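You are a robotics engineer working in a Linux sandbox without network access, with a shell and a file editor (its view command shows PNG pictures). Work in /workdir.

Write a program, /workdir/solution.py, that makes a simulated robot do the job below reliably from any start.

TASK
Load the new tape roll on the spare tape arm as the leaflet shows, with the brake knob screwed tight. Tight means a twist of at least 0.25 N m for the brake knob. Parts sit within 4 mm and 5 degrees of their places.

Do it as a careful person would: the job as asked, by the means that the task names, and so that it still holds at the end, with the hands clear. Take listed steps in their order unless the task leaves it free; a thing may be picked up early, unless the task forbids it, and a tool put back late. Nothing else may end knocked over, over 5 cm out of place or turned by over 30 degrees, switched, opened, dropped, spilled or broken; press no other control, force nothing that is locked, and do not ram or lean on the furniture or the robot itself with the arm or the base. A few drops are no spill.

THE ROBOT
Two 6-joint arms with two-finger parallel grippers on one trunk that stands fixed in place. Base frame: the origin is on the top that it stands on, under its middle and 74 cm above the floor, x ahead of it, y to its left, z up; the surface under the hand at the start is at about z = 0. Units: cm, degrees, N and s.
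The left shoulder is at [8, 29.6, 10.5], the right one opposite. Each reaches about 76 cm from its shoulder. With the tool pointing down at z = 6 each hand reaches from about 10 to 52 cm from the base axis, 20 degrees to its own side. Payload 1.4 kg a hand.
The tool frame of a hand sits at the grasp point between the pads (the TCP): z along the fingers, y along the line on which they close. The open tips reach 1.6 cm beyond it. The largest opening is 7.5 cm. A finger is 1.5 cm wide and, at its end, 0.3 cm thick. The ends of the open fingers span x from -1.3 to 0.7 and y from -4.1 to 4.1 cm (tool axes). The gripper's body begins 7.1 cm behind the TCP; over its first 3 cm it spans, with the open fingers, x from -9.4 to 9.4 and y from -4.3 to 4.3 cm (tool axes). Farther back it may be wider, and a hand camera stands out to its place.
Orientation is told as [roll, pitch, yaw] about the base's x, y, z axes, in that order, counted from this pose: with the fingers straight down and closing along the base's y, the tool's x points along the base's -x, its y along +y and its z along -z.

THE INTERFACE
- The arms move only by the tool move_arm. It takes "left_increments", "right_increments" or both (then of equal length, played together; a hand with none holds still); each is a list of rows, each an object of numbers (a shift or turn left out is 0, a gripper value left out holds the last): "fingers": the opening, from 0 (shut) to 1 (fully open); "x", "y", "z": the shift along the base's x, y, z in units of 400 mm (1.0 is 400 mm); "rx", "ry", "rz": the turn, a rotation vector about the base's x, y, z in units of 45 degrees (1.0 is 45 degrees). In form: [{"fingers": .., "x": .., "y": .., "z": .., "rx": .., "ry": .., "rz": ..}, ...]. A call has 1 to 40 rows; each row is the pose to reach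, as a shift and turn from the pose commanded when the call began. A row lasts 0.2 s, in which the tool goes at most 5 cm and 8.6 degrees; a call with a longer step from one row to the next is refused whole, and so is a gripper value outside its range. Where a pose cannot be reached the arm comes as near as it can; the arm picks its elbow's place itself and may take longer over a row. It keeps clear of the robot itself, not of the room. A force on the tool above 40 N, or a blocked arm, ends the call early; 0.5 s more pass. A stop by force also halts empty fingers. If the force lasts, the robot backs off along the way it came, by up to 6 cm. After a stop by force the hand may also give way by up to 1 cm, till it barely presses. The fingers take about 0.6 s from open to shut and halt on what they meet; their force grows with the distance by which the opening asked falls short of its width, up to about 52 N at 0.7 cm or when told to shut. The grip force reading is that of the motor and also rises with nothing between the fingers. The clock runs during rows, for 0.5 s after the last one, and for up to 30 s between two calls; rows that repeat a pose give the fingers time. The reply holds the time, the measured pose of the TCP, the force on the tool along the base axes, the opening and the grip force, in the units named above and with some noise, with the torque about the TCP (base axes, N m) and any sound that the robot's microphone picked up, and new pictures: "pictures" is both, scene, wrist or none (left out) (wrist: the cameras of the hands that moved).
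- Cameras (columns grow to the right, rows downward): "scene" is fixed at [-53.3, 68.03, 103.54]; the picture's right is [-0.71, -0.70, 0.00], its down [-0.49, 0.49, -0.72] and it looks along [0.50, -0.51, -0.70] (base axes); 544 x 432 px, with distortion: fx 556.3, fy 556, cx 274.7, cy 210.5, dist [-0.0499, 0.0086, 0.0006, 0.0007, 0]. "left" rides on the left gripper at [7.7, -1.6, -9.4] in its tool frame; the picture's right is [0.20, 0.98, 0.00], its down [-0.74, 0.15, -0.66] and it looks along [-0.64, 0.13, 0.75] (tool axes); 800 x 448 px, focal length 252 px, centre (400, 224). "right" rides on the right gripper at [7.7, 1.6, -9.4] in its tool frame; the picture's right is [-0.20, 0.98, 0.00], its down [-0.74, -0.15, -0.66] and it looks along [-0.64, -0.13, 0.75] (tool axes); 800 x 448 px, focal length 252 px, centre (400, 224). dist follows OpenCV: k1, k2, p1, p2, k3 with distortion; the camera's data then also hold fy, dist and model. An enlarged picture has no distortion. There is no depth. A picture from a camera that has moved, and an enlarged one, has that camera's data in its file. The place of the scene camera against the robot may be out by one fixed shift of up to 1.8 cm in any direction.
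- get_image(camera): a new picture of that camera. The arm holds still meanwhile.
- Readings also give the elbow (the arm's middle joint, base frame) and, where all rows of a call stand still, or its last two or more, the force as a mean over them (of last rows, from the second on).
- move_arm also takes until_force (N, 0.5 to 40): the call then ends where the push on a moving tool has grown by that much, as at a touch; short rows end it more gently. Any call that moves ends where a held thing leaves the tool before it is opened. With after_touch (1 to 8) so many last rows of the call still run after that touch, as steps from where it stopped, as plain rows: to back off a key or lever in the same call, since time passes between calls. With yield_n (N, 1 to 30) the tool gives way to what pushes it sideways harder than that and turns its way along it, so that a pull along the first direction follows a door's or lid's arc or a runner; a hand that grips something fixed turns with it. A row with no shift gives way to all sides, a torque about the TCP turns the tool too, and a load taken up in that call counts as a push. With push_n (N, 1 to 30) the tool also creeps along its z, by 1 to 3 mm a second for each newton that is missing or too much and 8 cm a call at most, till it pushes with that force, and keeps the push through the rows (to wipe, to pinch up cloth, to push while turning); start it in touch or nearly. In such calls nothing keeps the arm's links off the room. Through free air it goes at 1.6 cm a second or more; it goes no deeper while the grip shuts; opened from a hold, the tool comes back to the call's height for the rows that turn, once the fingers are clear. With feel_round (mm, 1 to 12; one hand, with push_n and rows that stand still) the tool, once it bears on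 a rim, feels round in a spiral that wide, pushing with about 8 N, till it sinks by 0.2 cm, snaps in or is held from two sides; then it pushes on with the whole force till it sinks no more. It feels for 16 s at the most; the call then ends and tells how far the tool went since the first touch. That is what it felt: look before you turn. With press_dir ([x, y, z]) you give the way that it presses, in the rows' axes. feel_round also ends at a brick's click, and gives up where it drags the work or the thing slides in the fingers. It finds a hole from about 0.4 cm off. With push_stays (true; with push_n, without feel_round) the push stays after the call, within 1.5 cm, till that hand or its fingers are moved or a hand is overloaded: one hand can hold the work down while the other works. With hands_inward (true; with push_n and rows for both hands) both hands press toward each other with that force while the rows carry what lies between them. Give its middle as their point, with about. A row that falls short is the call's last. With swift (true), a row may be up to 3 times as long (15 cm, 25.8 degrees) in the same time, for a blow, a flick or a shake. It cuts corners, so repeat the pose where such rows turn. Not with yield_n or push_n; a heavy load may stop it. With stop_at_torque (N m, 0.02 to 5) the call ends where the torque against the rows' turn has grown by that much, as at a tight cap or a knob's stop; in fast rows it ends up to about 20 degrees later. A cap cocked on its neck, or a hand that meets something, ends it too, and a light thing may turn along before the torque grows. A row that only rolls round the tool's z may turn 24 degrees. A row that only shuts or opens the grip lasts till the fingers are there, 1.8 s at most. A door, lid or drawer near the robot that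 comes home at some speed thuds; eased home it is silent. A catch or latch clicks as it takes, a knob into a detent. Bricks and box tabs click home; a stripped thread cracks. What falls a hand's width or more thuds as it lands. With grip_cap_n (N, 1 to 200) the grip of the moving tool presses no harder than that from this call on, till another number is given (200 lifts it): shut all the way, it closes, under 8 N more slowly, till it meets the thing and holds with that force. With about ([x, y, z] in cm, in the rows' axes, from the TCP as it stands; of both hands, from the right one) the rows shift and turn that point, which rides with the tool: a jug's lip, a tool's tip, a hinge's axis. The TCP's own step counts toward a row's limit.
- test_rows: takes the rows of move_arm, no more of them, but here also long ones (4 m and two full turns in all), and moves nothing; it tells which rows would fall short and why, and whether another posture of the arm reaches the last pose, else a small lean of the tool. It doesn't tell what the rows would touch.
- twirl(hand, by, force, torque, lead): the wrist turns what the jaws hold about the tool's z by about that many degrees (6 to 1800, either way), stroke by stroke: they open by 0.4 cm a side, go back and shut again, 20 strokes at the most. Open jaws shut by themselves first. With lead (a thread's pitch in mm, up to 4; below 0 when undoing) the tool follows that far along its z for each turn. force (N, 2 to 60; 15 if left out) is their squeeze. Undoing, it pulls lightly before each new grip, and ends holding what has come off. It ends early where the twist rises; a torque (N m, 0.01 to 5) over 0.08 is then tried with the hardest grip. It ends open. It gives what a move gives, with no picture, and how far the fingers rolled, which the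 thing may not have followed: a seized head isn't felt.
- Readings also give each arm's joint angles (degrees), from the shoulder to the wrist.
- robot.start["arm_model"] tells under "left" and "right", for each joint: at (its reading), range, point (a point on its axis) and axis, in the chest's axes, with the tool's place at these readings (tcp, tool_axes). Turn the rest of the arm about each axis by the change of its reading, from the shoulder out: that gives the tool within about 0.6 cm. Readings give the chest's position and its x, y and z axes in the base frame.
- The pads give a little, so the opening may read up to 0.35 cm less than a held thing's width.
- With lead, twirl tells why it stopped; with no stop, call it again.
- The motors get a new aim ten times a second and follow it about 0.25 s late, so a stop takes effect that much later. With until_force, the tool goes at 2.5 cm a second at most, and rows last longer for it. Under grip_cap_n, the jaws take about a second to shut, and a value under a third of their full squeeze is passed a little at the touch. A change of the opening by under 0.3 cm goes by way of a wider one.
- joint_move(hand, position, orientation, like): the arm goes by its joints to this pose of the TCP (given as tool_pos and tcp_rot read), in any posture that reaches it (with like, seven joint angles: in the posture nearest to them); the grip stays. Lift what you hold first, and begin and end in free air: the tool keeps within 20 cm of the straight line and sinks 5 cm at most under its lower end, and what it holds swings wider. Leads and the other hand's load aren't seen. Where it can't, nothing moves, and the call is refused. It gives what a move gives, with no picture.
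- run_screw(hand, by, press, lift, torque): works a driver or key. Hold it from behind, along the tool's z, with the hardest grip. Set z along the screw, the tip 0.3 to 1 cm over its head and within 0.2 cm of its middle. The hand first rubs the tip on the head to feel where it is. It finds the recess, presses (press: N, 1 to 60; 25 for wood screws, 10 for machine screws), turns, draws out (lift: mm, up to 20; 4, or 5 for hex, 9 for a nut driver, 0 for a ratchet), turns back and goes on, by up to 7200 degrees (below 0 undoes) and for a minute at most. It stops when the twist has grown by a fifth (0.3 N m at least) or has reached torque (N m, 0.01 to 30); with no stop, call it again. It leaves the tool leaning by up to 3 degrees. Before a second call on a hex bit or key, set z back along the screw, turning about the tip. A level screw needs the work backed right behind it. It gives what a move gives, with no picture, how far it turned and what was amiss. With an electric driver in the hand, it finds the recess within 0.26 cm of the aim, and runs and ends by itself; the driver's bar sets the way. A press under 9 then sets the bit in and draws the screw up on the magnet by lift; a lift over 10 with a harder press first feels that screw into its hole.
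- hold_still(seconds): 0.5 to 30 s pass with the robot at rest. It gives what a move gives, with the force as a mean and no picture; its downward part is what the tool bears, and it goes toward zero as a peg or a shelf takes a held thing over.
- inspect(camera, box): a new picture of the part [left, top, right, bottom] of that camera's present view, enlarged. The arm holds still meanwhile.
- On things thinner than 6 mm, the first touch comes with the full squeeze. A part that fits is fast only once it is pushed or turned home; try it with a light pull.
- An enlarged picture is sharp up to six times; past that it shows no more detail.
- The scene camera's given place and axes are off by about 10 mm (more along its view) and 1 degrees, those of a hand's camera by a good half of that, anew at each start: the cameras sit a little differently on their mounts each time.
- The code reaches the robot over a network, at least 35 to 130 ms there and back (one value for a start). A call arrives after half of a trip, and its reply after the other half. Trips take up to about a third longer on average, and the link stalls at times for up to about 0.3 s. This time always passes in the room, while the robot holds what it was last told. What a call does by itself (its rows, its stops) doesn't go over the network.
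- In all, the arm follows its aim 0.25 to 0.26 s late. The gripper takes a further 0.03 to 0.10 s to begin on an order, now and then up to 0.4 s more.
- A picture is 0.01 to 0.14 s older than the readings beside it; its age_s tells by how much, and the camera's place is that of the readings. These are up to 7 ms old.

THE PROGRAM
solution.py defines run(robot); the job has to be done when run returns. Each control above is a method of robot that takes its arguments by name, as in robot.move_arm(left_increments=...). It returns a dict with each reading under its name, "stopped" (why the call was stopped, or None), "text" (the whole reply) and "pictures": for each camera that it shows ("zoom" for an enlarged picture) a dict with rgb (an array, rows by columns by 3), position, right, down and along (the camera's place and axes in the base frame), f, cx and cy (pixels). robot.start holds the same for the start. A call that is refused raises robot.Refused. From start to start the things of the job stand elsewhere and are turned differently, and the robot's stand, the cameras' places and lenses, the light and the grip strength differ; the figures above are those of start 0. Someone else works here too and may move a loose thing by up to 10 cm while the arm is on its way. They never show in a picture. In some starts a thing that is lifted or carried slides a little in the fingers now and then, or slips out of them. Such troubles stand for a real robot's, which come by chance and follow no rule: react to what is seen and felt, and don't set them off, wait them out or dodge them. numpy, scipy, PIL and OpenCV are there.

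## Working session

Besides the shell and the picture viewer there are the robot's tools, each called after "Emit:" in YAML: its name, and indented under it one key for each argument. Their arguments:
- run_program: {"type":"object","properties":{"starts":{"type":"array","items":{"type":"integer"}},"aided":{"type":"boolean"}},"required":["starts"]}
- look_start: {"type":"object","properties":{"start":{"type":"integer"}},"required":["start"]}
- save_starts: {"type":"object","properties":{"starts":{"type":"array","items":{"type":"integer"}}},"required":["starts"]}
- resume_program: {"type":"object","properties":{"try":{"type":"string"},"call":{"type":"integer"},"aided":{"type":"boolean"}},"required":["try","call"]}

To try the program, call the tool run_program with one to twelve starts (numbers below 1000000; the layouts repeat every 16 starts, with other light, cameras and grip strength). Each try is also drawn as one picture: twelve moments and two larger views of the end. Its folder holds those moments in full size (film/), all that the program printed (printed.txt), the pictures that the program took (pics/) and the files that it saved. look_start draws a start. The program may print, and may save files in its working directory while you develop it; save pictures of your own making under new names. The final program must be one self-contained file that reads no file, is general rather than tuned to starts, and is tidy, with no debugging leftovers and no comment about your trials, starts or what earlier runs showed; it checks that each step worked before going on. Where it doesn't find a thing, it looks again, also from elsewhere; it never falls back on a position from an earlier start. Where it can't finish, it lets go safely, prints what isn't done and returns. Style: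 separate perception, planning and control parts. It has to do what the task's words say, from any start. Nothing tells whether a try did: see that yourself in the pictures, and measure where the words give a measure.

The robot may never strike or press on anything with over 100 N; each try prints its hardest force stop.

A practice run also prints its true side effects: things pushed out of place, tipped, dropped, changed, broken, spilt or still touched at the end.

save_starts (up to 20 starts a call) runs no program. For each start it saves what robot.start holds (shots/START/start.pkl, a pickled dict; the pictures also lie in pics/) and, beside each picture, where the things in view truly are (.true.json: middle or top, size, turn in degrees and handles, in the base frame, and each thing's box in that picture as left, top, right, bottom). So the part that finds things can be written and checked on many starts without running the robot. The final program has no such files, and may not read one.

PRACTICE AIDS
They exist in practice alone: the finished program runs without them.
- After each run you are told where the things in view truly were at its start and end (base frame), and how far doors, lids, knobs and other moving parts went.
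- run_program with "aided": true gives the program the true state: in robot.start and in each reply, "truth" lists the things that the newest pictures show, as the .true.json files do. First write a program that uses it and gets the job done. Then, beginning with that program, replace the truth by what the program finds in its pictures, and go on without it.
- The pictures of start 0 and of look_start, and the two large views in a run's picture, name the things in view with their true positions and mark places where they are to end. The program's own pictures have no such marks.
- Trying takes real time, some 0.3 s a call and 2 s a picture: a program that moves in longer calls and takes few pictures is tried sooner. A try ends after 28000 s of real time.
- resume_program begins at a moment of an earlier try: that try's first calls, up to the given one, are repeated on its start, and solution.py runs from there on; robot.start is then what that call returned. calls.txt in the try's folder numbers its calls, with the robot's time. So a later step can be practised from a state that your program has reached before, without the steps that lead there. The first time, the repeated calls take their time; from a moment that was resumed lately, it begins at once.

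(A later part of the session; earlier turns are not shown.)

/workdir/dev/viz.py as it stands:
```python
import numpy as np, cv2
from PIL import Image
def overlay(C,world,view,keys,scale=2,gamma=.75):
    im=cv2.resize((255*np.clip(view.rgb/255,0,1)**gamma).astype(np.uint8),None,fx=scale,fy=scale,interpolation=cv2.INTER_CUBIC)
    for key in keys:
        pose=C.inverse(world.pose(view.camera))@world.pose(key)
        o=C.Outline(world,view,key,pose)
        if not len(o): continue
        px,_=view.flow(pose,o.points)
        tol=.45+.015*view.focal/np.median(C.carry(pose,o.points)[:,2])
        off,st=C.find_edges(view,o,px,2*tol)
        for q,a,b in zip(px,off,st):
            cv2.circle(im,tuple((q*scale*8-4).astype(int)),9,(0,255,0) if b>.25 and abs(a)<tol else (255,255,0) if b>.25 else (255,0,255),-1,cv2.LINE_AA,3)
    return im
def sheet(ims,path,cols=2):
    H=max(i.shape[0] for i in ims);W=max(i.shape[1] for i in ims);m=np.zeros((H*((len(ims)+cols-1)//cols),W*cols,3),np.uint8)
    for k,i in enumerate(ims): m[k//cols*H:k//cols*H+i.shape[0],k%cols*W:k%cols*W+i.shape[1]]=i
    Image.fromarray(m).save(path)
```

```bash
cd /workdir && sed -n 1,140p runs/013_start0/detail.txt | cut -c1-220
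```

```text
[22 36s] arm@None [-0.01  0.01  6.1 ] lean 0.1
[22 36s] hub@None [  0.21 -14.24   3.32] lean 0.1 | truth [21.0, -14.2, 3.3] 0
[22 36s] roll@None [ 0.95 36.18  2.41] lean 0.0 | truth [22.4, 35.8, 2.4] 0
[22 36s] disc@None [  3.49 -43.12   1.01] lean 0.0 | truth [23.9, -43.0, 1.0] 0
[22 36s] knob@None [ 7.35 10.84  1.18] lean 0.0 | truth [28.4, 10.7, 1.2] 0
[22 36s] spindle [20.8   0.29 -0.01] 0.6731048736423608
[22 36s] > fit  hub
[22 36s] > take  <hub left t20 s1 a-56>
[22 36s] > reach_for  <hub left t20 s1 a-56>
[25 66s]       left x1.0 disc True n55 q0.97 [-0.17 -0.14  0.07] [ 0.03 -0.03 -0.1 ]
[25 66s]       left x1.0 arm True n110 q0.70 [-0.04  0.3   0.48] [ 0.35  0.18 -0.1 ]
[25 66s]       left x1.0 hub True n105 q0.95 [0.02 0.04 0.03] [-0.04 -0.12 -0.23]
[26 66s]       left x2.1 hub True n104 q0.97 [0.02 0.05 0.07] [-0.08 -0.08 -1.71]
[30 73s]       left x1.9 hub True n105 q0.97 [0.02 0.09 0.12] [-0.13 -0.03 -0.59]
[31 75s] < reach_for  hub@None [  0.15 -14.13   3.32] lean 0.1 | truth [21.0, -14.2, 3.3] 0
[33 79s]     slide z 9.35 lag [ 0.09  0.02 -0.34] [ 0.27 -0.11 -0.16] F [-1.7, 4.0, -2.7] M [-0.02, -0.04, 0.02] gap 2.49
[34 81s]     slide z 11.38 lag [ 0.31  0.05 -1.56] [ 1.83  0.46 -0.37] F [-0.2, -1.2, -1.8] M [-0.06, -0.07, -0.07] gap 2.49
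[35 83s] > study_load  left
[36 83s]       left x1.8 hub True n96 q0.95 [-0.1  -0.3  -0.36] [-1.04  0.55  2.08]
[36 83s] < study_load  hub@left [ -0.66 -12.55   8.27] lean 0.8 | truth [20.3, -12.6, 8.1] 1
[36 83s] < take  hub@left [ -0.66 -12.55   8.27] lean 0.8 | truth [20.3, -12.6, 8.1] 1
[36 83s] > mount  <hub left t20 s1 a-64>
[40 94s]       right x1.0 arm True n175 q0.62 [-0.38 -0.12 -0.29] [-0.2   0.53  0.03]
[40 94s]       right x1.0 hub True n91 q0.87 [ 0.22 -0.07 -0.04] [-0.27  0.49  0.93]
[40 94s] > study_load  left right
[41 94s]       left x1.8 hub True n96 q0.92 [-0.01 -0.01 -0.01] [ 0.08 -0.15 -0.32]
[42 94s]       right x2.6 hub True n92 q0.79 [-0.04  0.02  0.04] [-0.07  0.41 -0.01]
[42 94s] < study_load  hub@left [-0.03  0.12 17.31] lean 0.7 | truth [20.9, 0.1, 17.1] 1
[42 94s] > line_up  <hub left t20 s1 a-64> 12.799999999999999
[43 97s]     slide z 20.11 lag [-0.04 -0.    0.14] [-0.15  0.29 -0.02] F [1.1, -0.8, 1.6] M [0.02, 0.0, 0.03] gap 2.49
[45 100s]       left x3.1 arm True n113 q0.85 [-0.06 -0.01  0.02] [-0.05  0.01 -0.11]
[46 100s]       right x5.6 arm True n118 q0.76 [0.03 0.01 0.06] [ 0.13 -0.11  0.11]
[46 100s] > study_load  left right
[47 100s]       left x1.8 hub True n95 q0.91 [-0.   -0.01 -0.01] [ 0.02 -0.16 -0.14]
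[48 100s]       right x2.7 hub True n96 q0.80 [ 0.01 -0.02  0.02] [-0.18  0.28  0.2 ]
[48 100s] < study_load  hub@left [ 0.07 -0.09 16.08] lean 0.4 | truth [21.0, -0.1, 16.0] 0
[49 104s]     slide z 19.98 lag [ 0.04 -0.1  -0.01] [-0.29 -0.07  0.12] F [0.5, -1.1, -0.5] M [-0.03, -0.01, -0.01] gap 2.49
[51 106s]       left x3.0 arm True n109 q0.85 [-0.03  0.    0.  ] [-0.02 -0.01 -0.06]
[52 106s]       right x5.6 arm True n119 q0.78 [-0.03  0.   -0.08] [ 0.03 -0.02  0.14]
[52 106s] > study_load  left right
[53 106s]       left x1.8 hub True n95 q0.92 [ 0.    0.01 -0.  ] [ 0.15 -0.11 -0.12]
[54 106s]       right x2.7 hub True n97 q0.80 [ 0.03 -0.02 -0.05] [-0.19  0.28  0.19]
[54 106s] < study_load  hub@left [-0.04 -0.02 16.07] lean 0.1 | truth [20.9, -0.1, 16.0] 0
[54 106s] < line_up  hub@left [-0.04 -0.02 16.07] lean 0.1 | truth [20.9, -0.1, 16.0] 0
[54 106s] > lower  <hub left t20 s1 a-64> [20.8   0.28  3.09]
[55 109s]     slide z 19.27 lag [-0.02  0.05 -0.01] [0.57 0.25 0.12] F [0.3, -3.0, 1.4] M [0.04, 0.03, -0.03] gap 2.49
[56 110s]     slide z 18.47 lag [ 0.02  0.05 -0.11] [0.85 0.4  0.09] F [1.0, -2.8, 1.0] M [0.07, 0.02, 0.01] gap 2.49
[57 112s]     slide z 17.73 lag [ 0.05  0.02 -0.15] [0.87 0.4  0.06] F [1.8, -1.9, 1.7] M [0.09, 0.03, 0.0] gap 2.49
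[58 113s]     slide z 16.97 lag [ 0.04  0.06 -0.21] [0.97 0.45 0.04] F [1.6, -4.1, 3.0] M [0.06, 0.07, -0.01] gap 2.49
[59 114s]     slide z 16.27 lag [ 0.03 -0.04 -0.21] [0.81 0.35 0.01] F [2.0, -3.5, 1.5] M [0.07, 0.03, 0.03] gap 2.49
[60 116s]     slide z 15.57 lag [ 0.06 -0.02 -0.21] [ 0.82  0.35 -0.01] F [1.8, -3.2, 1.9] M [0.04, 0.03, 0.02] gap 2.49
[61 117s]     slide z 14.82 lag [ 0.05  0.02 -0.27] [0.83 0.35 0.08] F [2.3, -3.6, 0.9] M [0.06, 0.03, -0.02] gap 2.49
[62 118s]     slide z 14.35 lag [ 0.04  0.05 -0.04] [0.66 0.25 0.07] F [2.3, -2.6, 0.6] M [0.07, 0.02, 0.03] gap 2.49
[63 120s]     slide z 13.59 lag [ 0.01 -0.02 -0.09] [ 0.66  0.25 -0.04] F [1.3, -3.5, 2.1] M [0.07, 0.06, -0.01] gap 2.49
[64 121s]     slide z 12.77 lag [ 0.07  0.05 -0.21] [0.75 0.3  0.05] F [1.7, -2.5, 1.0] M [0.08, 0.04, 0.01] gap 2.49
[65 123s]     slide z 12.15 lag [ 0.05  0.06 -0.13] [0.76 0.3  0.05] F [1.4, -3.1, 0.7] M [0.08, 0.07, 0.01] gap 2.49
[66 124s]     slide z 11.50 lag [ 0.04  0.02 -0.09] [0.67 0.25 0.04] F [-0.5, -1.3, -0.6] M [0.06, 0.04, 0.04] gap 2.49
[67 125s]     slide z 10.84 lag [ 0.02  0.08 -0.05] [0.59 0.2  0.04] F [1.7, -2.3, -0.6] M [0.06, 0.03, 0.02] gap 2.49
[68 127s]     slide z 10.42 lag [0.03 0.05 0.23] [0.5  0.15 0.03] F [-0.2, -2.6, 3.9] M [0.06, 0.05, 0.03] gap 2.49
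[69 128s]     slide z 10.37 lag [-0.02  0.06  0.89] [ 0.16 -0.05  0.02] F [1.0, -2.7, 6.6] M [0.16, 0.13, 0.03] gap 2.49
[69 128s] < lower  hub@left [-0.02  0.08  6.46] lean 0.1 | truth [21.0, 0.0, 6.4] 0
[69 128s] > let_go  <hub left t20 s1 a-64> arm
[72 133s] < let_go  hub@arm [-0.03  0.1   6.47] lean 0.1 | truth [21.0, 0.0, 6.4] 0
[72 133s] > measure_seat  hub 
[73 133s]       right x3.8 hub True n100 q0.93 [-0.07 -0.05 -0.06] [0.12 0.48 3.65]
[74 133s]       left x2.0 hub True n104 q0.90 [0.07 0.07 0.08] [ 0.17 -0.22 10.15]
[74 133s] < measure_seat  hub@arm [-0.    0.06  6.48] lean 0.3 | truth [21.0, 0.0, 6.4] 0
[74 133s] < mount  hub@arm [0.01 0.05 6.42] lean 0.2 | truth [21.0, 0.0, 6.4] 0
[74 133s] < fit  hub@arm [0.01 0.05 6.42] lean 0.2 | truth [21.0, 0.0, 6.4] 0
[76 145s] > fit  roll
[76 145s] > take  <roll left t20 s-1 a52>
[76 145s] > reach_for  <roll left t20 s-1 a52>
[79 153s]       left x1.0 roll True n204 q0.92 [-0.03  0.05 -0.05] [ 0.13  0.27 -0.01]
[80 153s]       left x1.8 roll True n203 q0.96 [ 0.  0. -0.] [ 0.05  0.1  -0.01]
[84 160s]       left x1.5 roll True n181 q0.65 [-0.08 -0.    0.01] [-0.    0.15 -0.02]
[85 163s] < reach_for  roll@None [ 1.03 36.15  2.41] lean 0.1 | truth [22.4, 35.8, 2.4] 0
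[87 166s]     slide z 5.19 lag [-0.43 -0.45 -1.31] [-1.34  1.25  0.1 ] F [0.4, -0.3, -9.5] M [-0.21, -0.35, -0.03] gap 4.48
[88 168s]     slide z 9.89 lag [-0.08 -0.6  -1.2 ] [-2.11  1.24  0.12] F [0.2, 0.6, -8.4] M [-0.35, -0.36, -0.09] gap 4.48
[89 171s] > study_load  left
[90 171s]       left x1.5 roll True n178 q0.60 [ 0.09 -0.02  0.03] [-0.22  0.06 -0.  ]
[90 171s] < study_load  roll@left [-0.28 33.91  9.14] lean 2.5 | truth [21.1, 33.7, 9.1] 2
[90 171s] < take  roll@left [-0.28 33.91  9.14] lean 2.5 | truth [21.1, 33.7, 9.1] 2
[90 171s] > mount  <roll left t20 s-1 a-49>
[94 187s]       right x1.0 roll False n156 q0.43 [-0.07 -0.48 -0.66] [-1.35  1.74 -0.2 ]
[94 187s]       right x1.0 arm True n110 q0.70 [ 0.14 -0.11  0.07] [-0.1   0.   -0.28]
[94 187s]       right x1.0 hub True n105 q0.63 [-0.4   0.34  0.05] [0.25 0.37 0.48]
[94 187s]       right x1.0 knob False n58 q0.40 [-0.3   0.08 -0.09] [-0.07  0.08  0.4 ]
[94 187s] > study_load  left right
[95 187s]       left x1.5 roll True n197 q0.61 [-0.36 -0.2  -0.45] [-1.76  3.76  0.05]
[96 187s]       right x2.9 roll True n154 q0.56 [ 0.15 -0.17 -0.02] [-0.51 -0.04 -0.15]
[96 187s] < study_load  roll@left [-0.6  0.6 15. ] lean 6.5 | truth [20.5, 0.6, 14.9] 6
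[96 187s] > line_up  <roll left t20 s-1 a-49> 8.5
[97 192s]     slide z 12.22 lag [-0.19  0.26 -0.34] [1.56 0.95 0.09] F [1.5, -5.0, -6.1] M [-0.23, 0.37, -0.03] gap 4.36
[100 194s]       right x2.6 arm True n71 q0.87 [ 0.1  -0.02  0.08] [-0.25 -0.08 -0.11]
[100 194s]       right x2.6 hub True n46 q0.64 [-0.17  0.06  0.08] [-0.06  0.13  0.08]
[100 194s] > study_load  left right
[101 194s]       left x1.5 roll True n194 q0.61 [-0.01  0.06 -0.04] [ 0.27  0.36 -0.01]
[102 194s]       right x2.7 roll True n157 q0.61 [ 0.11 -0.25 -0.06] [-0.47 -0.15 -0.22]
[102 194s] < study_load  roll@left [-0.27  0.35 10.61] lean 1.2 | truth [20.9, 0.4, 10.6] 1
[103 197s]     slide z 12.33 lag [-0.12  0.22 -0.27] [ 1.   0.2 -0. ] F [-0.5, 0.2, -8.4] M [-0.29, 0.33, 0.06] gap 4.36
[106 199s]       right x2.5 arm True n70 q0.88 [-0.01  0.01 -0.03] [-0.2   0.08 -0.02]
[106 199s]       right x2.5 hub True n46 q0.70 [-0.09 -0.04  0.07] [-0.07  0.05  0.01]
[106 199s] > study_load  left right
[107 199s]       left x1.5 roll True n195 q0.60 [ 0.    0.04 -0.03] [ 0.13  0.06 -0.  ]
[108 199s]       right x2.8 roll True n160 q0.59 [ 0.04 -0.05 -0.01] [-0.23 -0.1  -0.02]
[108 199s] < study_load  roll@left [-0.01  0.24 10.75] lean 0.5 | truth [21.2, 0.2, 10.7] 1
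[109 202s]     slide z 12.48 lag [-0.01  0.13 -0.14] [ 0.43  0.2  -0.08] F [-0.2, -2.2, -7.1] M [-0.24, 0.33, -0.03] gap 4.36
[112 205s]       right x2.5 arm True n70 q0.89 [-0.   -0.    0.01] [-0.14  0.02 -0.  ]
[112 205s]       right x2.5 hub True n48 q0.67 [-0.04 -0.05  0.04] [-0.07  0.01 -0.01]
[112 205s] > study_load  left right
[113 205s]       left x1.5 roll True n197 q0.61 [-0.    0.02 -0.01] [ 0.09  0.03 -0.  ]
[114 205s]       right x2.8 roll True n157 q0.58 [-0.04  0.01 -0.01] [-0.26  0.    0.07]
[114 205s] < study_load  roll@left [ 0.08  0.07 10.98] lean 0.3 | truth [21.3, 0.1, 10.9] 1
[115 210s]     slide z 12.72 lag [0.05 0.03 0.09] [-0.1  -0.06  0.08] F [0.5, -1.2, -7.2] M [-0.28, 0.37, -0.02] gap 4.36
[118 213s]       right x2.5 arm True n70 q0.88 [ 0.   -0.    0.03] [-0.13  0.01 -0.01]
[118 213s]       right x2.5 hub True n48 q0.63 [-0.03 -0.04  0.03] [-0.05  0.02 -0.01]
[118 213s] > study_load  left right
[119 213s]       left x1.5 roll True n195 q0.66 [ 0.    0.01 -0.01] [ 0.1  -0.03  0.  ]
[120 213s]       right x2.8 roll True n156 q0.58 [ 0.03 -0.11  0.01] [-0.24 -0.03 -0.08]
[120 213s] < study_load  roll@left [-0.08  0.15 10.97] lean 0.3 | truth [21.1, 0.1, 10.9] 1
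[120 213s] < line_up  roll@left [-0.08  0.15 10.97] lean 0.3 | truth [21.1, 0.1, 10.9] 1
[120 213s] > lower  <roll left t20 s-1 a-49> [20.81  0.27  3.49]
[121 217s]     slide z 12.70 lag [-0.02 -0.08  0.7 ] [-0.46 -0.29  0.07] F [0.3, -1.1, -5.2] M [-0.25, 0.32, 0.01] gap 4.36
[122 218s]     slide z 12.04 lag [ 0.07 -0.06  0.74] [-0.47 -0.35  0.2 ] F [-0.5, -0.4, -4.9] M [-0.25, 0.32, 0.05] gap 4.36
[123 220s]     slide z 11.34 lag [-0.02 -0.04  0.75] [-0.33 -0.27  0.13] F [-0.5, -0.9, -3.6] M [-0.16, 0.31, 0.02] gap 4.36
[124 221s]     slide z 10.63 lag [ 0.03 -0.01  0.73] [-0.61 -0.35  0.16] F [0.6, -1.2, -3.7] M [-0.18, 0.38, -0.04] gap 4.36
[125 222s]     slide z 10.07 lag [ 0.08 -0.01  0.88] [-0.75 -0.41  0.23] F [-1.2, 0.5, -5.2] M [-0.23, 0.34, 0.04] gap 4.36
[126 224s]     slide z 9.34 lag [ 0.07 -0.06  0.85] [-0.75 -0.45  0.14] F [0.2, -0.2, -5.1] M [-0.21, 0.33, 0.02] gap 4.36
[127 225s]     slide z 8.45 lag [ 0.07 -0.09  0.66] [-0.69 -0.41  0.16] F [0.4, 0.2, -5.1] M [-0.22, 0.36, 0.03] gap 4.36
[128 227s]     slide z 7.79 lag [ 0.04 -0.03  0.69] [-0.83 -0.45  0.12] F [0.1, 0.0, -4.6] M [-0.16, 0.33, 0.01] gap 4.36
[129 228s]     slide z 7.75 lag [ 0.03 -0.03  1.36] [-0.76 -0.54  0.07] F [-0.1, -1.2, 0.5] M [0.4, 0.34, 0.05] gap 4.36
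[129 228s] < lower  roll@left [ 0.04 -0.04  6.03] lean 1.1 | truth [21.1, -0.1, 6.0] 1
[129 228s] > let_go  <roll left t20 s-1 a-49> arm
[132 233s] < let_go  roll@arm [-0.03 -0.06  5.98] lean 1.0 | truth [21.1, -0.1, 5.9] 0
[132 233s] > measure_seat  roll 
[133 233s]       right x2.6 roll True n219 q0.94 [-0.04 -0.12 -0.06] [-1.08  0.87  0.02]
[134 233s]       left x2.0 roll True n235 q0.94 [-0.01  0.17 -0.06] [0.12 0.02 0.07]
[134 233s] < measure_seat  roll@arm [-0.04 -0.07  5.92] lean 0.4 | truth [21.1, -0.1, 5.9] 0
[134 233s] < mount  roll@arm [-0.02 -0.04  5.9 ] lean 0.4 | truth [21.1, -0.1, 5.9] 0
[134 233s] < fit  roll@arm [-0.02 -0.04  5.9 ] lean 0.4 | truth [21.1, -0.1, 5.9] 0
```

```bash
cd /workdir && sed -n 140,260p runs/013_start0/detail.txt | grep -v "slide z" | cut -c1-200; echo ------; grep -n -B8 "not where" runs/013_start2/detail.txt | cut -c1-200 | head -70
```

```text
[134 233s] < fit  roll@arm [-0.02 -0.04  5.9 ] lean 0.4 | truth [21.1, -0.1, 5.9] 0
[136 246s] > fit  disc
[136 246s] > take  <disc right t20 s1 a-64>
[136 246s] > reach_for  <disc right t20 s1 a-64>
[139 253s]       right x1.0 disc True n100 q0.86 [-0.04 -0.24 -0.19] [ 0.2   0.07 -0.18]
[140 253s]       right x2.4 disc True n101 q0.91 [ 0.01 -0.06 -0.04] [ 0.18 -0.04 -0.02]
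[144 261s]       right x2.1 disc True n83 q0.92 [-0.03 -0.04 -0.05] [ 0.17 -0.01  0.01]
[145 262s] < reach_for  disc@None [  3.31 -43.14   1.  ] lean 0.1 | truth [23.9, -43.0, 1.0] 0
[149 270s] > study_load  right
[150 270s]       right x2.1 disc True n92 q0.88 [-0.01 -0.03 -0.  ] [ 0.16  0.07 -0.  ]
[150 270s] < study_load  disc@right [  2.43 -41.57   7.23] lean 1.0 | truth [23.1, -41.4, 7.2] 1
[150 270s] < take  disc@right [  2.43 -41.57   7.23] lean 1.0 | truth [23.1, -41.4, 7.2] 1
[150 270s] > mount  <disc right t20 s1 a63>
[154 285s]       left x1.0 roll True n191 q0.70 [ 0.13  0.23 -0.22] [-0.05  0.75 -0.06]
[154 285s]       left x1.0 disc True n90 q0.91 [-0.03  0.04 -0.92] [0.43 0.84 0.05]
[154 285s]       left x1.0 arm False n43 q0.43 [ 0.01 -0.06 -0.05] [ 0.11 -0.3  -0.17]
[154 285s]       left x1.0 hub True n38 q0.73 [ 0.03 -0.07  0.1 ] [-0.06 -0.05  0.17]
[154 285s]       left x1.0 knob True n98 q0.89 [ 0.17 -0.08 -0.13] [-0.01  0.07 -0.15]
[154 285s] > study_load  right left
[155 285s]       right x2.1 disc True n91 q0.81 [-0.07  0.17 -0.6 ] [0.86 0.72 0.  ]
[156 285s]       left x3.4 disc False n89 q0.10 [ 0.09 -0.08 -0.03] [-0.04  0.03  0.01]
[156 285s] < study_load  disc@right [-0.17 -0.23 13.32] lean 2.3 | truth [21.0, 0.0, 13.9] 2
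[156 285s] > line_up  <disc right t20 s1 a63> 10.299999999999999
[159 291s]       right x1.9 arm False n51 q0.28 [ 0.03 -0.2  -0.12] [-0.29  0.16 -0.28]
[159 291s]       right x1.9 roll True n89 q0.91 [ 0.24 -0.06 -0.39] [-0.3  -0.5  -0.02]
[160 291s]       left x2.7 arm False n29 q0.25 [ 0.07  0.23 -0.08] [0.21 0.02 0.51]
[160 291s]       left x2.7 roll True n137 q0.73 [ 0.    0.05 -0.02] [ 0.14  0.34 -0.  ]
[160 291s] > study_load  right left
[161 291s]       right x2.1 disc True n91 q0.78 [ 0.   -0.02 -0.02] [-0.11 -0.07 -0.01]
[162 291s]       left x3.3 disc True n89 q0.96 [-0.09  0.05  0.08] [-0.01  0.25  0.  ]
[162 291s] < study_load  disc@right [ 0.04  0.34 11.8 ] lean 1.1 | truth [21.1, 0.4, 11.8] 1
[165 296s]       right x1.9 arm False n56 q0.48 [ 0.13 -0.01 -0.09] [ 0.11 -0.34  0.05]
[165 296s]       right x1.9 roll True n82 q0.94 [-0.01  0.06 -0.04] [-0.08  0.07 -0.06]
[166 296s]       left x2.7 arm False n29 q0.31 [ 0.04  0.2  -0.09] [0.17 0.15 0.56]
[166 296s]       left x2.7 roll True n129 q0.79 [-0.03  0.04 -0.05] [0.03 0.26 0.02]
[166 296s] > study_load  right left
[167 296s]       right x2.1 disc True n91 q0.69 [ 0.01 -0.06 -0.05] [-0.12 -0.3  -0.01]
[168 296s]       left x3.3 disc True n88 q0.94 [-0.07  0.04  0.03] [0.05 0.38 0.01]
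[168 296s] < study_load  disc@right [ 0.01 -0.06 11.28] lean 0.4 | truth [21.1, 0.0, 11.3] 1
[171 303s]       right x1.9 arm False n52 q0.49 [ 0.05  0.02 -0.07] [ 0.09 -0.45  0.1 ]
[171 303s]       right x1.9 roll True n90 q0.94 [ 0.   -0.05 -0.  ] [-0.04  0.04  0.03]
[172 303s]       left x2.7 arm False n28 q0.20 [ 0.01  0.04 -0.02] [0.03 0.03 0.12]
[172 303s]       left x2.7 roll True n132 q0.77 [-0.02  0.04  0.  ] [0.07 0.2  0.03]
[172 303s] > study_load  right left
[173 303s]       right x2.1 disc True n91 q0.74 [ 0.01 -0.04 -0.03] [-0.05 -0.22 -0.01]
[174 303s]       left x3.3 disc True n89 q0.95 [-0.07  0.01  0.01] [0.15 0.35 0.01]
[174 303s] < study_load  disc@right [ 0.07  0.14 11.4 ] lean 0.1 | truth [21.1, 0.2, 11.4] 1
[177 308s]       right x1.9 arm False n56 q0.42 [ 0.13 -0.02 -0.04] [ 0.15 -0.38 -0.05]
[177 308s]       right x1.9 roll True n82 q0.92 [0.02 0.06 0.02] [ 0.01  0.01 -0.06]
[178 308s]       left x2.7 arm False n29 q0.26 [ 0.03  0.16 -0.06] [0.12 0.1  0.43]
[178 308s]       left x2.7 roll True n129 q0.79 [ 0.02  0.   -0.01] [ 0.04  0.17 -0.03]
[178 308s] > study_load  right left
[179 308s]       right x2.1 disc True n91 q0.67 [ 0.01 -0.03 -0.03] [-0.12 -0.21 -0.01]
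[180 308s]       left x3.3 disc True n87 q0.94 [-0.06  0.04 -0.  ] [0.09 0.4  0.01]
[180 308s] < study_load  disc@right [-0.09  0.02 11.25] lean 0.4 | truth [21.0, 0.1, 11.2] 1
[180 308s] < line_up  disc@right [-0.09  0.02 11.25] lean 0.4 | truth [21.0, 0.1, 11.2] 1
[180 308s] > lower  <disc right t20 s1 a63> [20.82  0.28  8.3 ]
[184 316s] < lower  disc@right [-0.09  0.05  9.28] lean 0.0 | truth [21.0, 0.1, 9.3] 1
[184 316s] > let_go  <disc right t20 s1 a63> arm
[187 320s] < let_go  disc@arm [-0.09  0.03  9.3 ] lean 0.1 | truth [21.0, 0.1, 9.3] 0
[187 320s] > measure_seat  disc 
[188 320s]       left x3.2 disc True n83 q0.91 [-0.06 -0.06 -0.02] [-0.11 -0.53  0.01]
[189 320s]       right x2.1 disc True n97 q0.58 [ 0.08  0.06 -0.04] [ 0.29 -0.12  0.04]
[189 320s] < measure_seat  disc@arm [-0.06  0.05  9.3 ] lean 0.5 | truth [21.0, 0.1, 9.3] 0
[189 320s] < mount  disc@arm [-0.04  0.04  9.3 ] lean 0.4 | truth [21.0, 0.1, 9.3] 0
[189 320s] < fit  disc@arm [-0.04  0.04  9.3 ] lean 0.4 | truth [21.0, 0.1, 9.3] 0
[191 332s] > fit  knob
[191 332s] > take  <knob left t30 s1 a-116>
[191 332s] > reach_for  <knob left t30 s1 a-116>
[194 343s]       left x1.0 roll True n82 q0.63 [-0.19 -0.16  0.13] [ 0.1   0.26 -0.17]
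[194 343s]       left x1.0 disc True n63 q0.82 [0.05 0.03 0.05] [ 0.25  0.17 -0.01]
[194 343s]       left x1.0 arm False n65 q0.49 [-0.04 -0.    0.01] [-0.04  0.34  0.19]
[194 343s]       left x1.0 knob True n145 q0.69 [-0.11 -0.06 -0.07] [-0.02  0.16  0.04]
[195 343s]       left x4.3 knob True n144 q0.64 [-0.01  0.01 -0.01] [ -0.02   0.07 -12.34]
[199 351s]       left x3.8 knob False n142 q0.49 [-0.09 -0.15 -0.03] [ 0.03  0.06 -0.52]
[199 351s] X reach_for the brake knob is not where it was
[199 351s] X take the brake knob is not where it was
[199 351s] X fit the brake knob is not where it was
[199 351s] ** Setback: the brake knob is not where it was.
[199 351s] > recover 
[205 367s] < recover  
[205 367s] > fit  knob
[205 367s] > search  knob
[207 370s]       left x1.0 roll True n151 q0.93 [ 0.15 -0.   -0.64] [-0.23 -0.05 -0.18]
[207 370s]       left x1.0 disc True n115 q0.77 [0.   0.04 0.32] [0.02 0.07 0.01]
[207 370s]       left x1.0 arm True n133 q0.66 [-0.04 -0.01  0.11] [-0.04 -0.15 -0.04]
[207 370s]       left x1.0 hub False n36 q0.40 [-0.01 -0.07  0.04] [0.12 0.01 0.04]
[209 373s]       left x1.0 roll True n124 q0.96 [ 0.05  0.11 -0.52] [0.16 0.07 0.02]
[209 373s]       left x1.0 disc True n100 q0.71 [ 0.03 -0.14  0.39] [-0.06  0.03  0.04]
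[209 373s]       left x1.0 arm True n120 q0.66 [0.01 0.05 0.25] [-0.08 -0.13  0.07]
[209 373s]       left x1.0 hub True n31 q0.60 [ 0.01 -0.06 -0.01] [0.12 0.05 0.02]
[209 373s]       left x1.0 knob True n121 q0.79 [-0.06  0.26  0.01] [ -0.    -0.02 -24.28]
[210 377s] < search  knob@None [ 7.31 10.75  1.18] lean 0.0 | truth [28.4, 10.7, 1.2] 0
[210 377s] > take  <knob left t30 s1 a-116>
[210 377s] > reach_for  <knob left t30 s1 a-116>
[213 387s]       left x1.0 roll True n83 q0.71 [-0.2  -0.14  0.07] [ 0.06  0.3  -0.18]
[213 387s]       left x1.0 disc True n64 q0.85 [0.02 0.04 0.01] [ 0.2   0.02 -0.01]
[213 387s]       left x1.0 arm False n71 q0.47 [-0.02  0.    0.02] [0.01 0.21 0.05]
[213 387s]       left x1.0 knob True n153 q0.65 [ 0.02 -0.04 -0.05] [-0.03 -0.02 -0.57]
[214 387s]       left x4.3 knob True n144 q0.63 [-0.    0.01 -0.01] [ -0.04   0.09 -12.84]
[218 396s]       left x3.8 knob False n142 q0.46 [ 0.   -0.04 -0.  ] [ 0.03  0.06 -0.39]
[218 396s] X reach_for the brake knob is not where it was
[218 396s] X take the brake knob is not where it was
[218 396s] X fit the brake knob is not where it was
[218 396s] ** Setback: the brake knob is not where it was.
[218 396s] > recover 
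[224 411s] < recover  
[224 411s] > fit  knob
[224 411s] > search  knob
[226 414s]       left x1.0 roll True n151 q0.94 [ 0.1   0.   -0.67] [-0.24  0.01 -0.13]
[226 414s]       left x1.0 disc True n115 q0.78 [0.02 0.07 0.36] [ 0.03  0.09 -0.01]
------
64-[68 132s] < fit  hub@arm [-0.01 -0.04  6.45] lean 0.4 | truth [26.0, 15.0, 6.4] 0
65-[70 145s] > fit  roll
66-[70 145s] > take  <roll left t20 s-1 a27>
67-[70 145s] > reach_for  <roll left t20 s-1 a27>
68-[73 153s]       left x1.0 roll True n198 q0.77 [0.1  0.12 0.18] [0.15 0.06 0.06]
69-[73 153s]       left x1.0 arm False n25 q0.47 [ 0.02  0.02 -0.02] [0.   0.05 0.09]
70-[74 153s]       left x1.7 roll True n197 q0.77 [-0.02 -0.02  0.03] [-0.04  0.17 -0.02]
71-[78 162s]       left x1.4 roll False n165 q0.52 [0.05 0.01 0.06] [ 0.04  0.03 -0.04]
72:[78 162s] X reach_for the tape roll is not where it was
73:[78 162s] X take the tape roll is not where it was
74:[78 162s] X fit the tape roll is not where it was
75:[78 162s] ** Setback: the tape roll is not where it was.
--
94-[95 193s]       right x1.0 hub True n81 q0.93 [ 0.09 -0.02 -0.09] [-0.08 -0.03  0.11]
95-[95 193s]       right x1.0 roll True n176 q0.72 [ 0.04  0.65 -0.42] [-0.11  0.11  0.01]
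96-[96 197s] < search  roll@None [ 3.75 27.08  2.4 ] lean 0.0 | truth [29.5, 41.9, 2.4] 0
97-[96 197s] > take  <roll left t20 s1 a27>
98-[96 197s] > reach_for  <roll left t20 s1 a27>
99-[99 205s]       left x1.0 roll True n181 q0.93 [ 0.03 -0.07  0.15] [-0.16 -0.   -0.06]
100-[100 205s]       left x1.8 roll True n181 q0.93 [-0.05 -0.    0.07] [-0.09  0.08 -0.  ]
101-[104 213s]       left x1.5 roll False n150 q0.54 [ 0.   -0.03  0.08] [-0.05 -0.    0.01]
102:[104 213s] X reach_for the tape roll is not where it was
103:[104 213s] X take the tape roll is not where it was
104:[104 213s] X fit the tape roll is not where it was
105:[104 213s] ** Setback: the tape roll is not where it was.
--
125-[121 245s]       right x1.0 roll True n177 q0.73 [ 0.04  0.74 -0.43] [-0.19  0.16  0.01]
126-[122 249s] < search  roll@None [ 3.76 27.15  2.4 ] lean 0.0 | truth [29.5, 41.9, 2.4] 0
127-[122 249s] > take  <roll left t20 s-1 a27>
128-[122 249s] > reach_for  <roll left t20 s-1 a27>
129-[125 257s]       left x1.0 arm False n24 q0.49 [0.09 0.1  0.  ] [ 0.08 -0.05  0.22]
130-[125 257s]       left x1.0 roll True n201 q0.80 [-0.01 -0.03  0.07] [-0.03  0.08 -0.02]
131-[126 257s]       left x1.7 roll True n199 q0.78 [-0.02 -0.04  0.05] [-0.04  0.07 -0.01]
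132-[130 265s]       left x1.4 roll False n164 q0.55 [-0.06  0.    0.08] [-0.12  0.11 -0.05]
133:[130 265s] X reach_for the tape roll is not where it was
134:[130 265s] X take the tape roll is not where it was
135:[130 265s] X fit the tape roll is not where it was
136:[130 265s] ** Setback: the tape roll is not where it was.
```

```bash
cd /workdir && export OMP_NUM_THREADS=1 && python dev/replay.py 013_start0 tmp/a.png 195 199 84 95 96 156 160 189 && python dev/replay.py 013_start2 tmp/b.png 74 78 104 130
```

```text
(no output)
```

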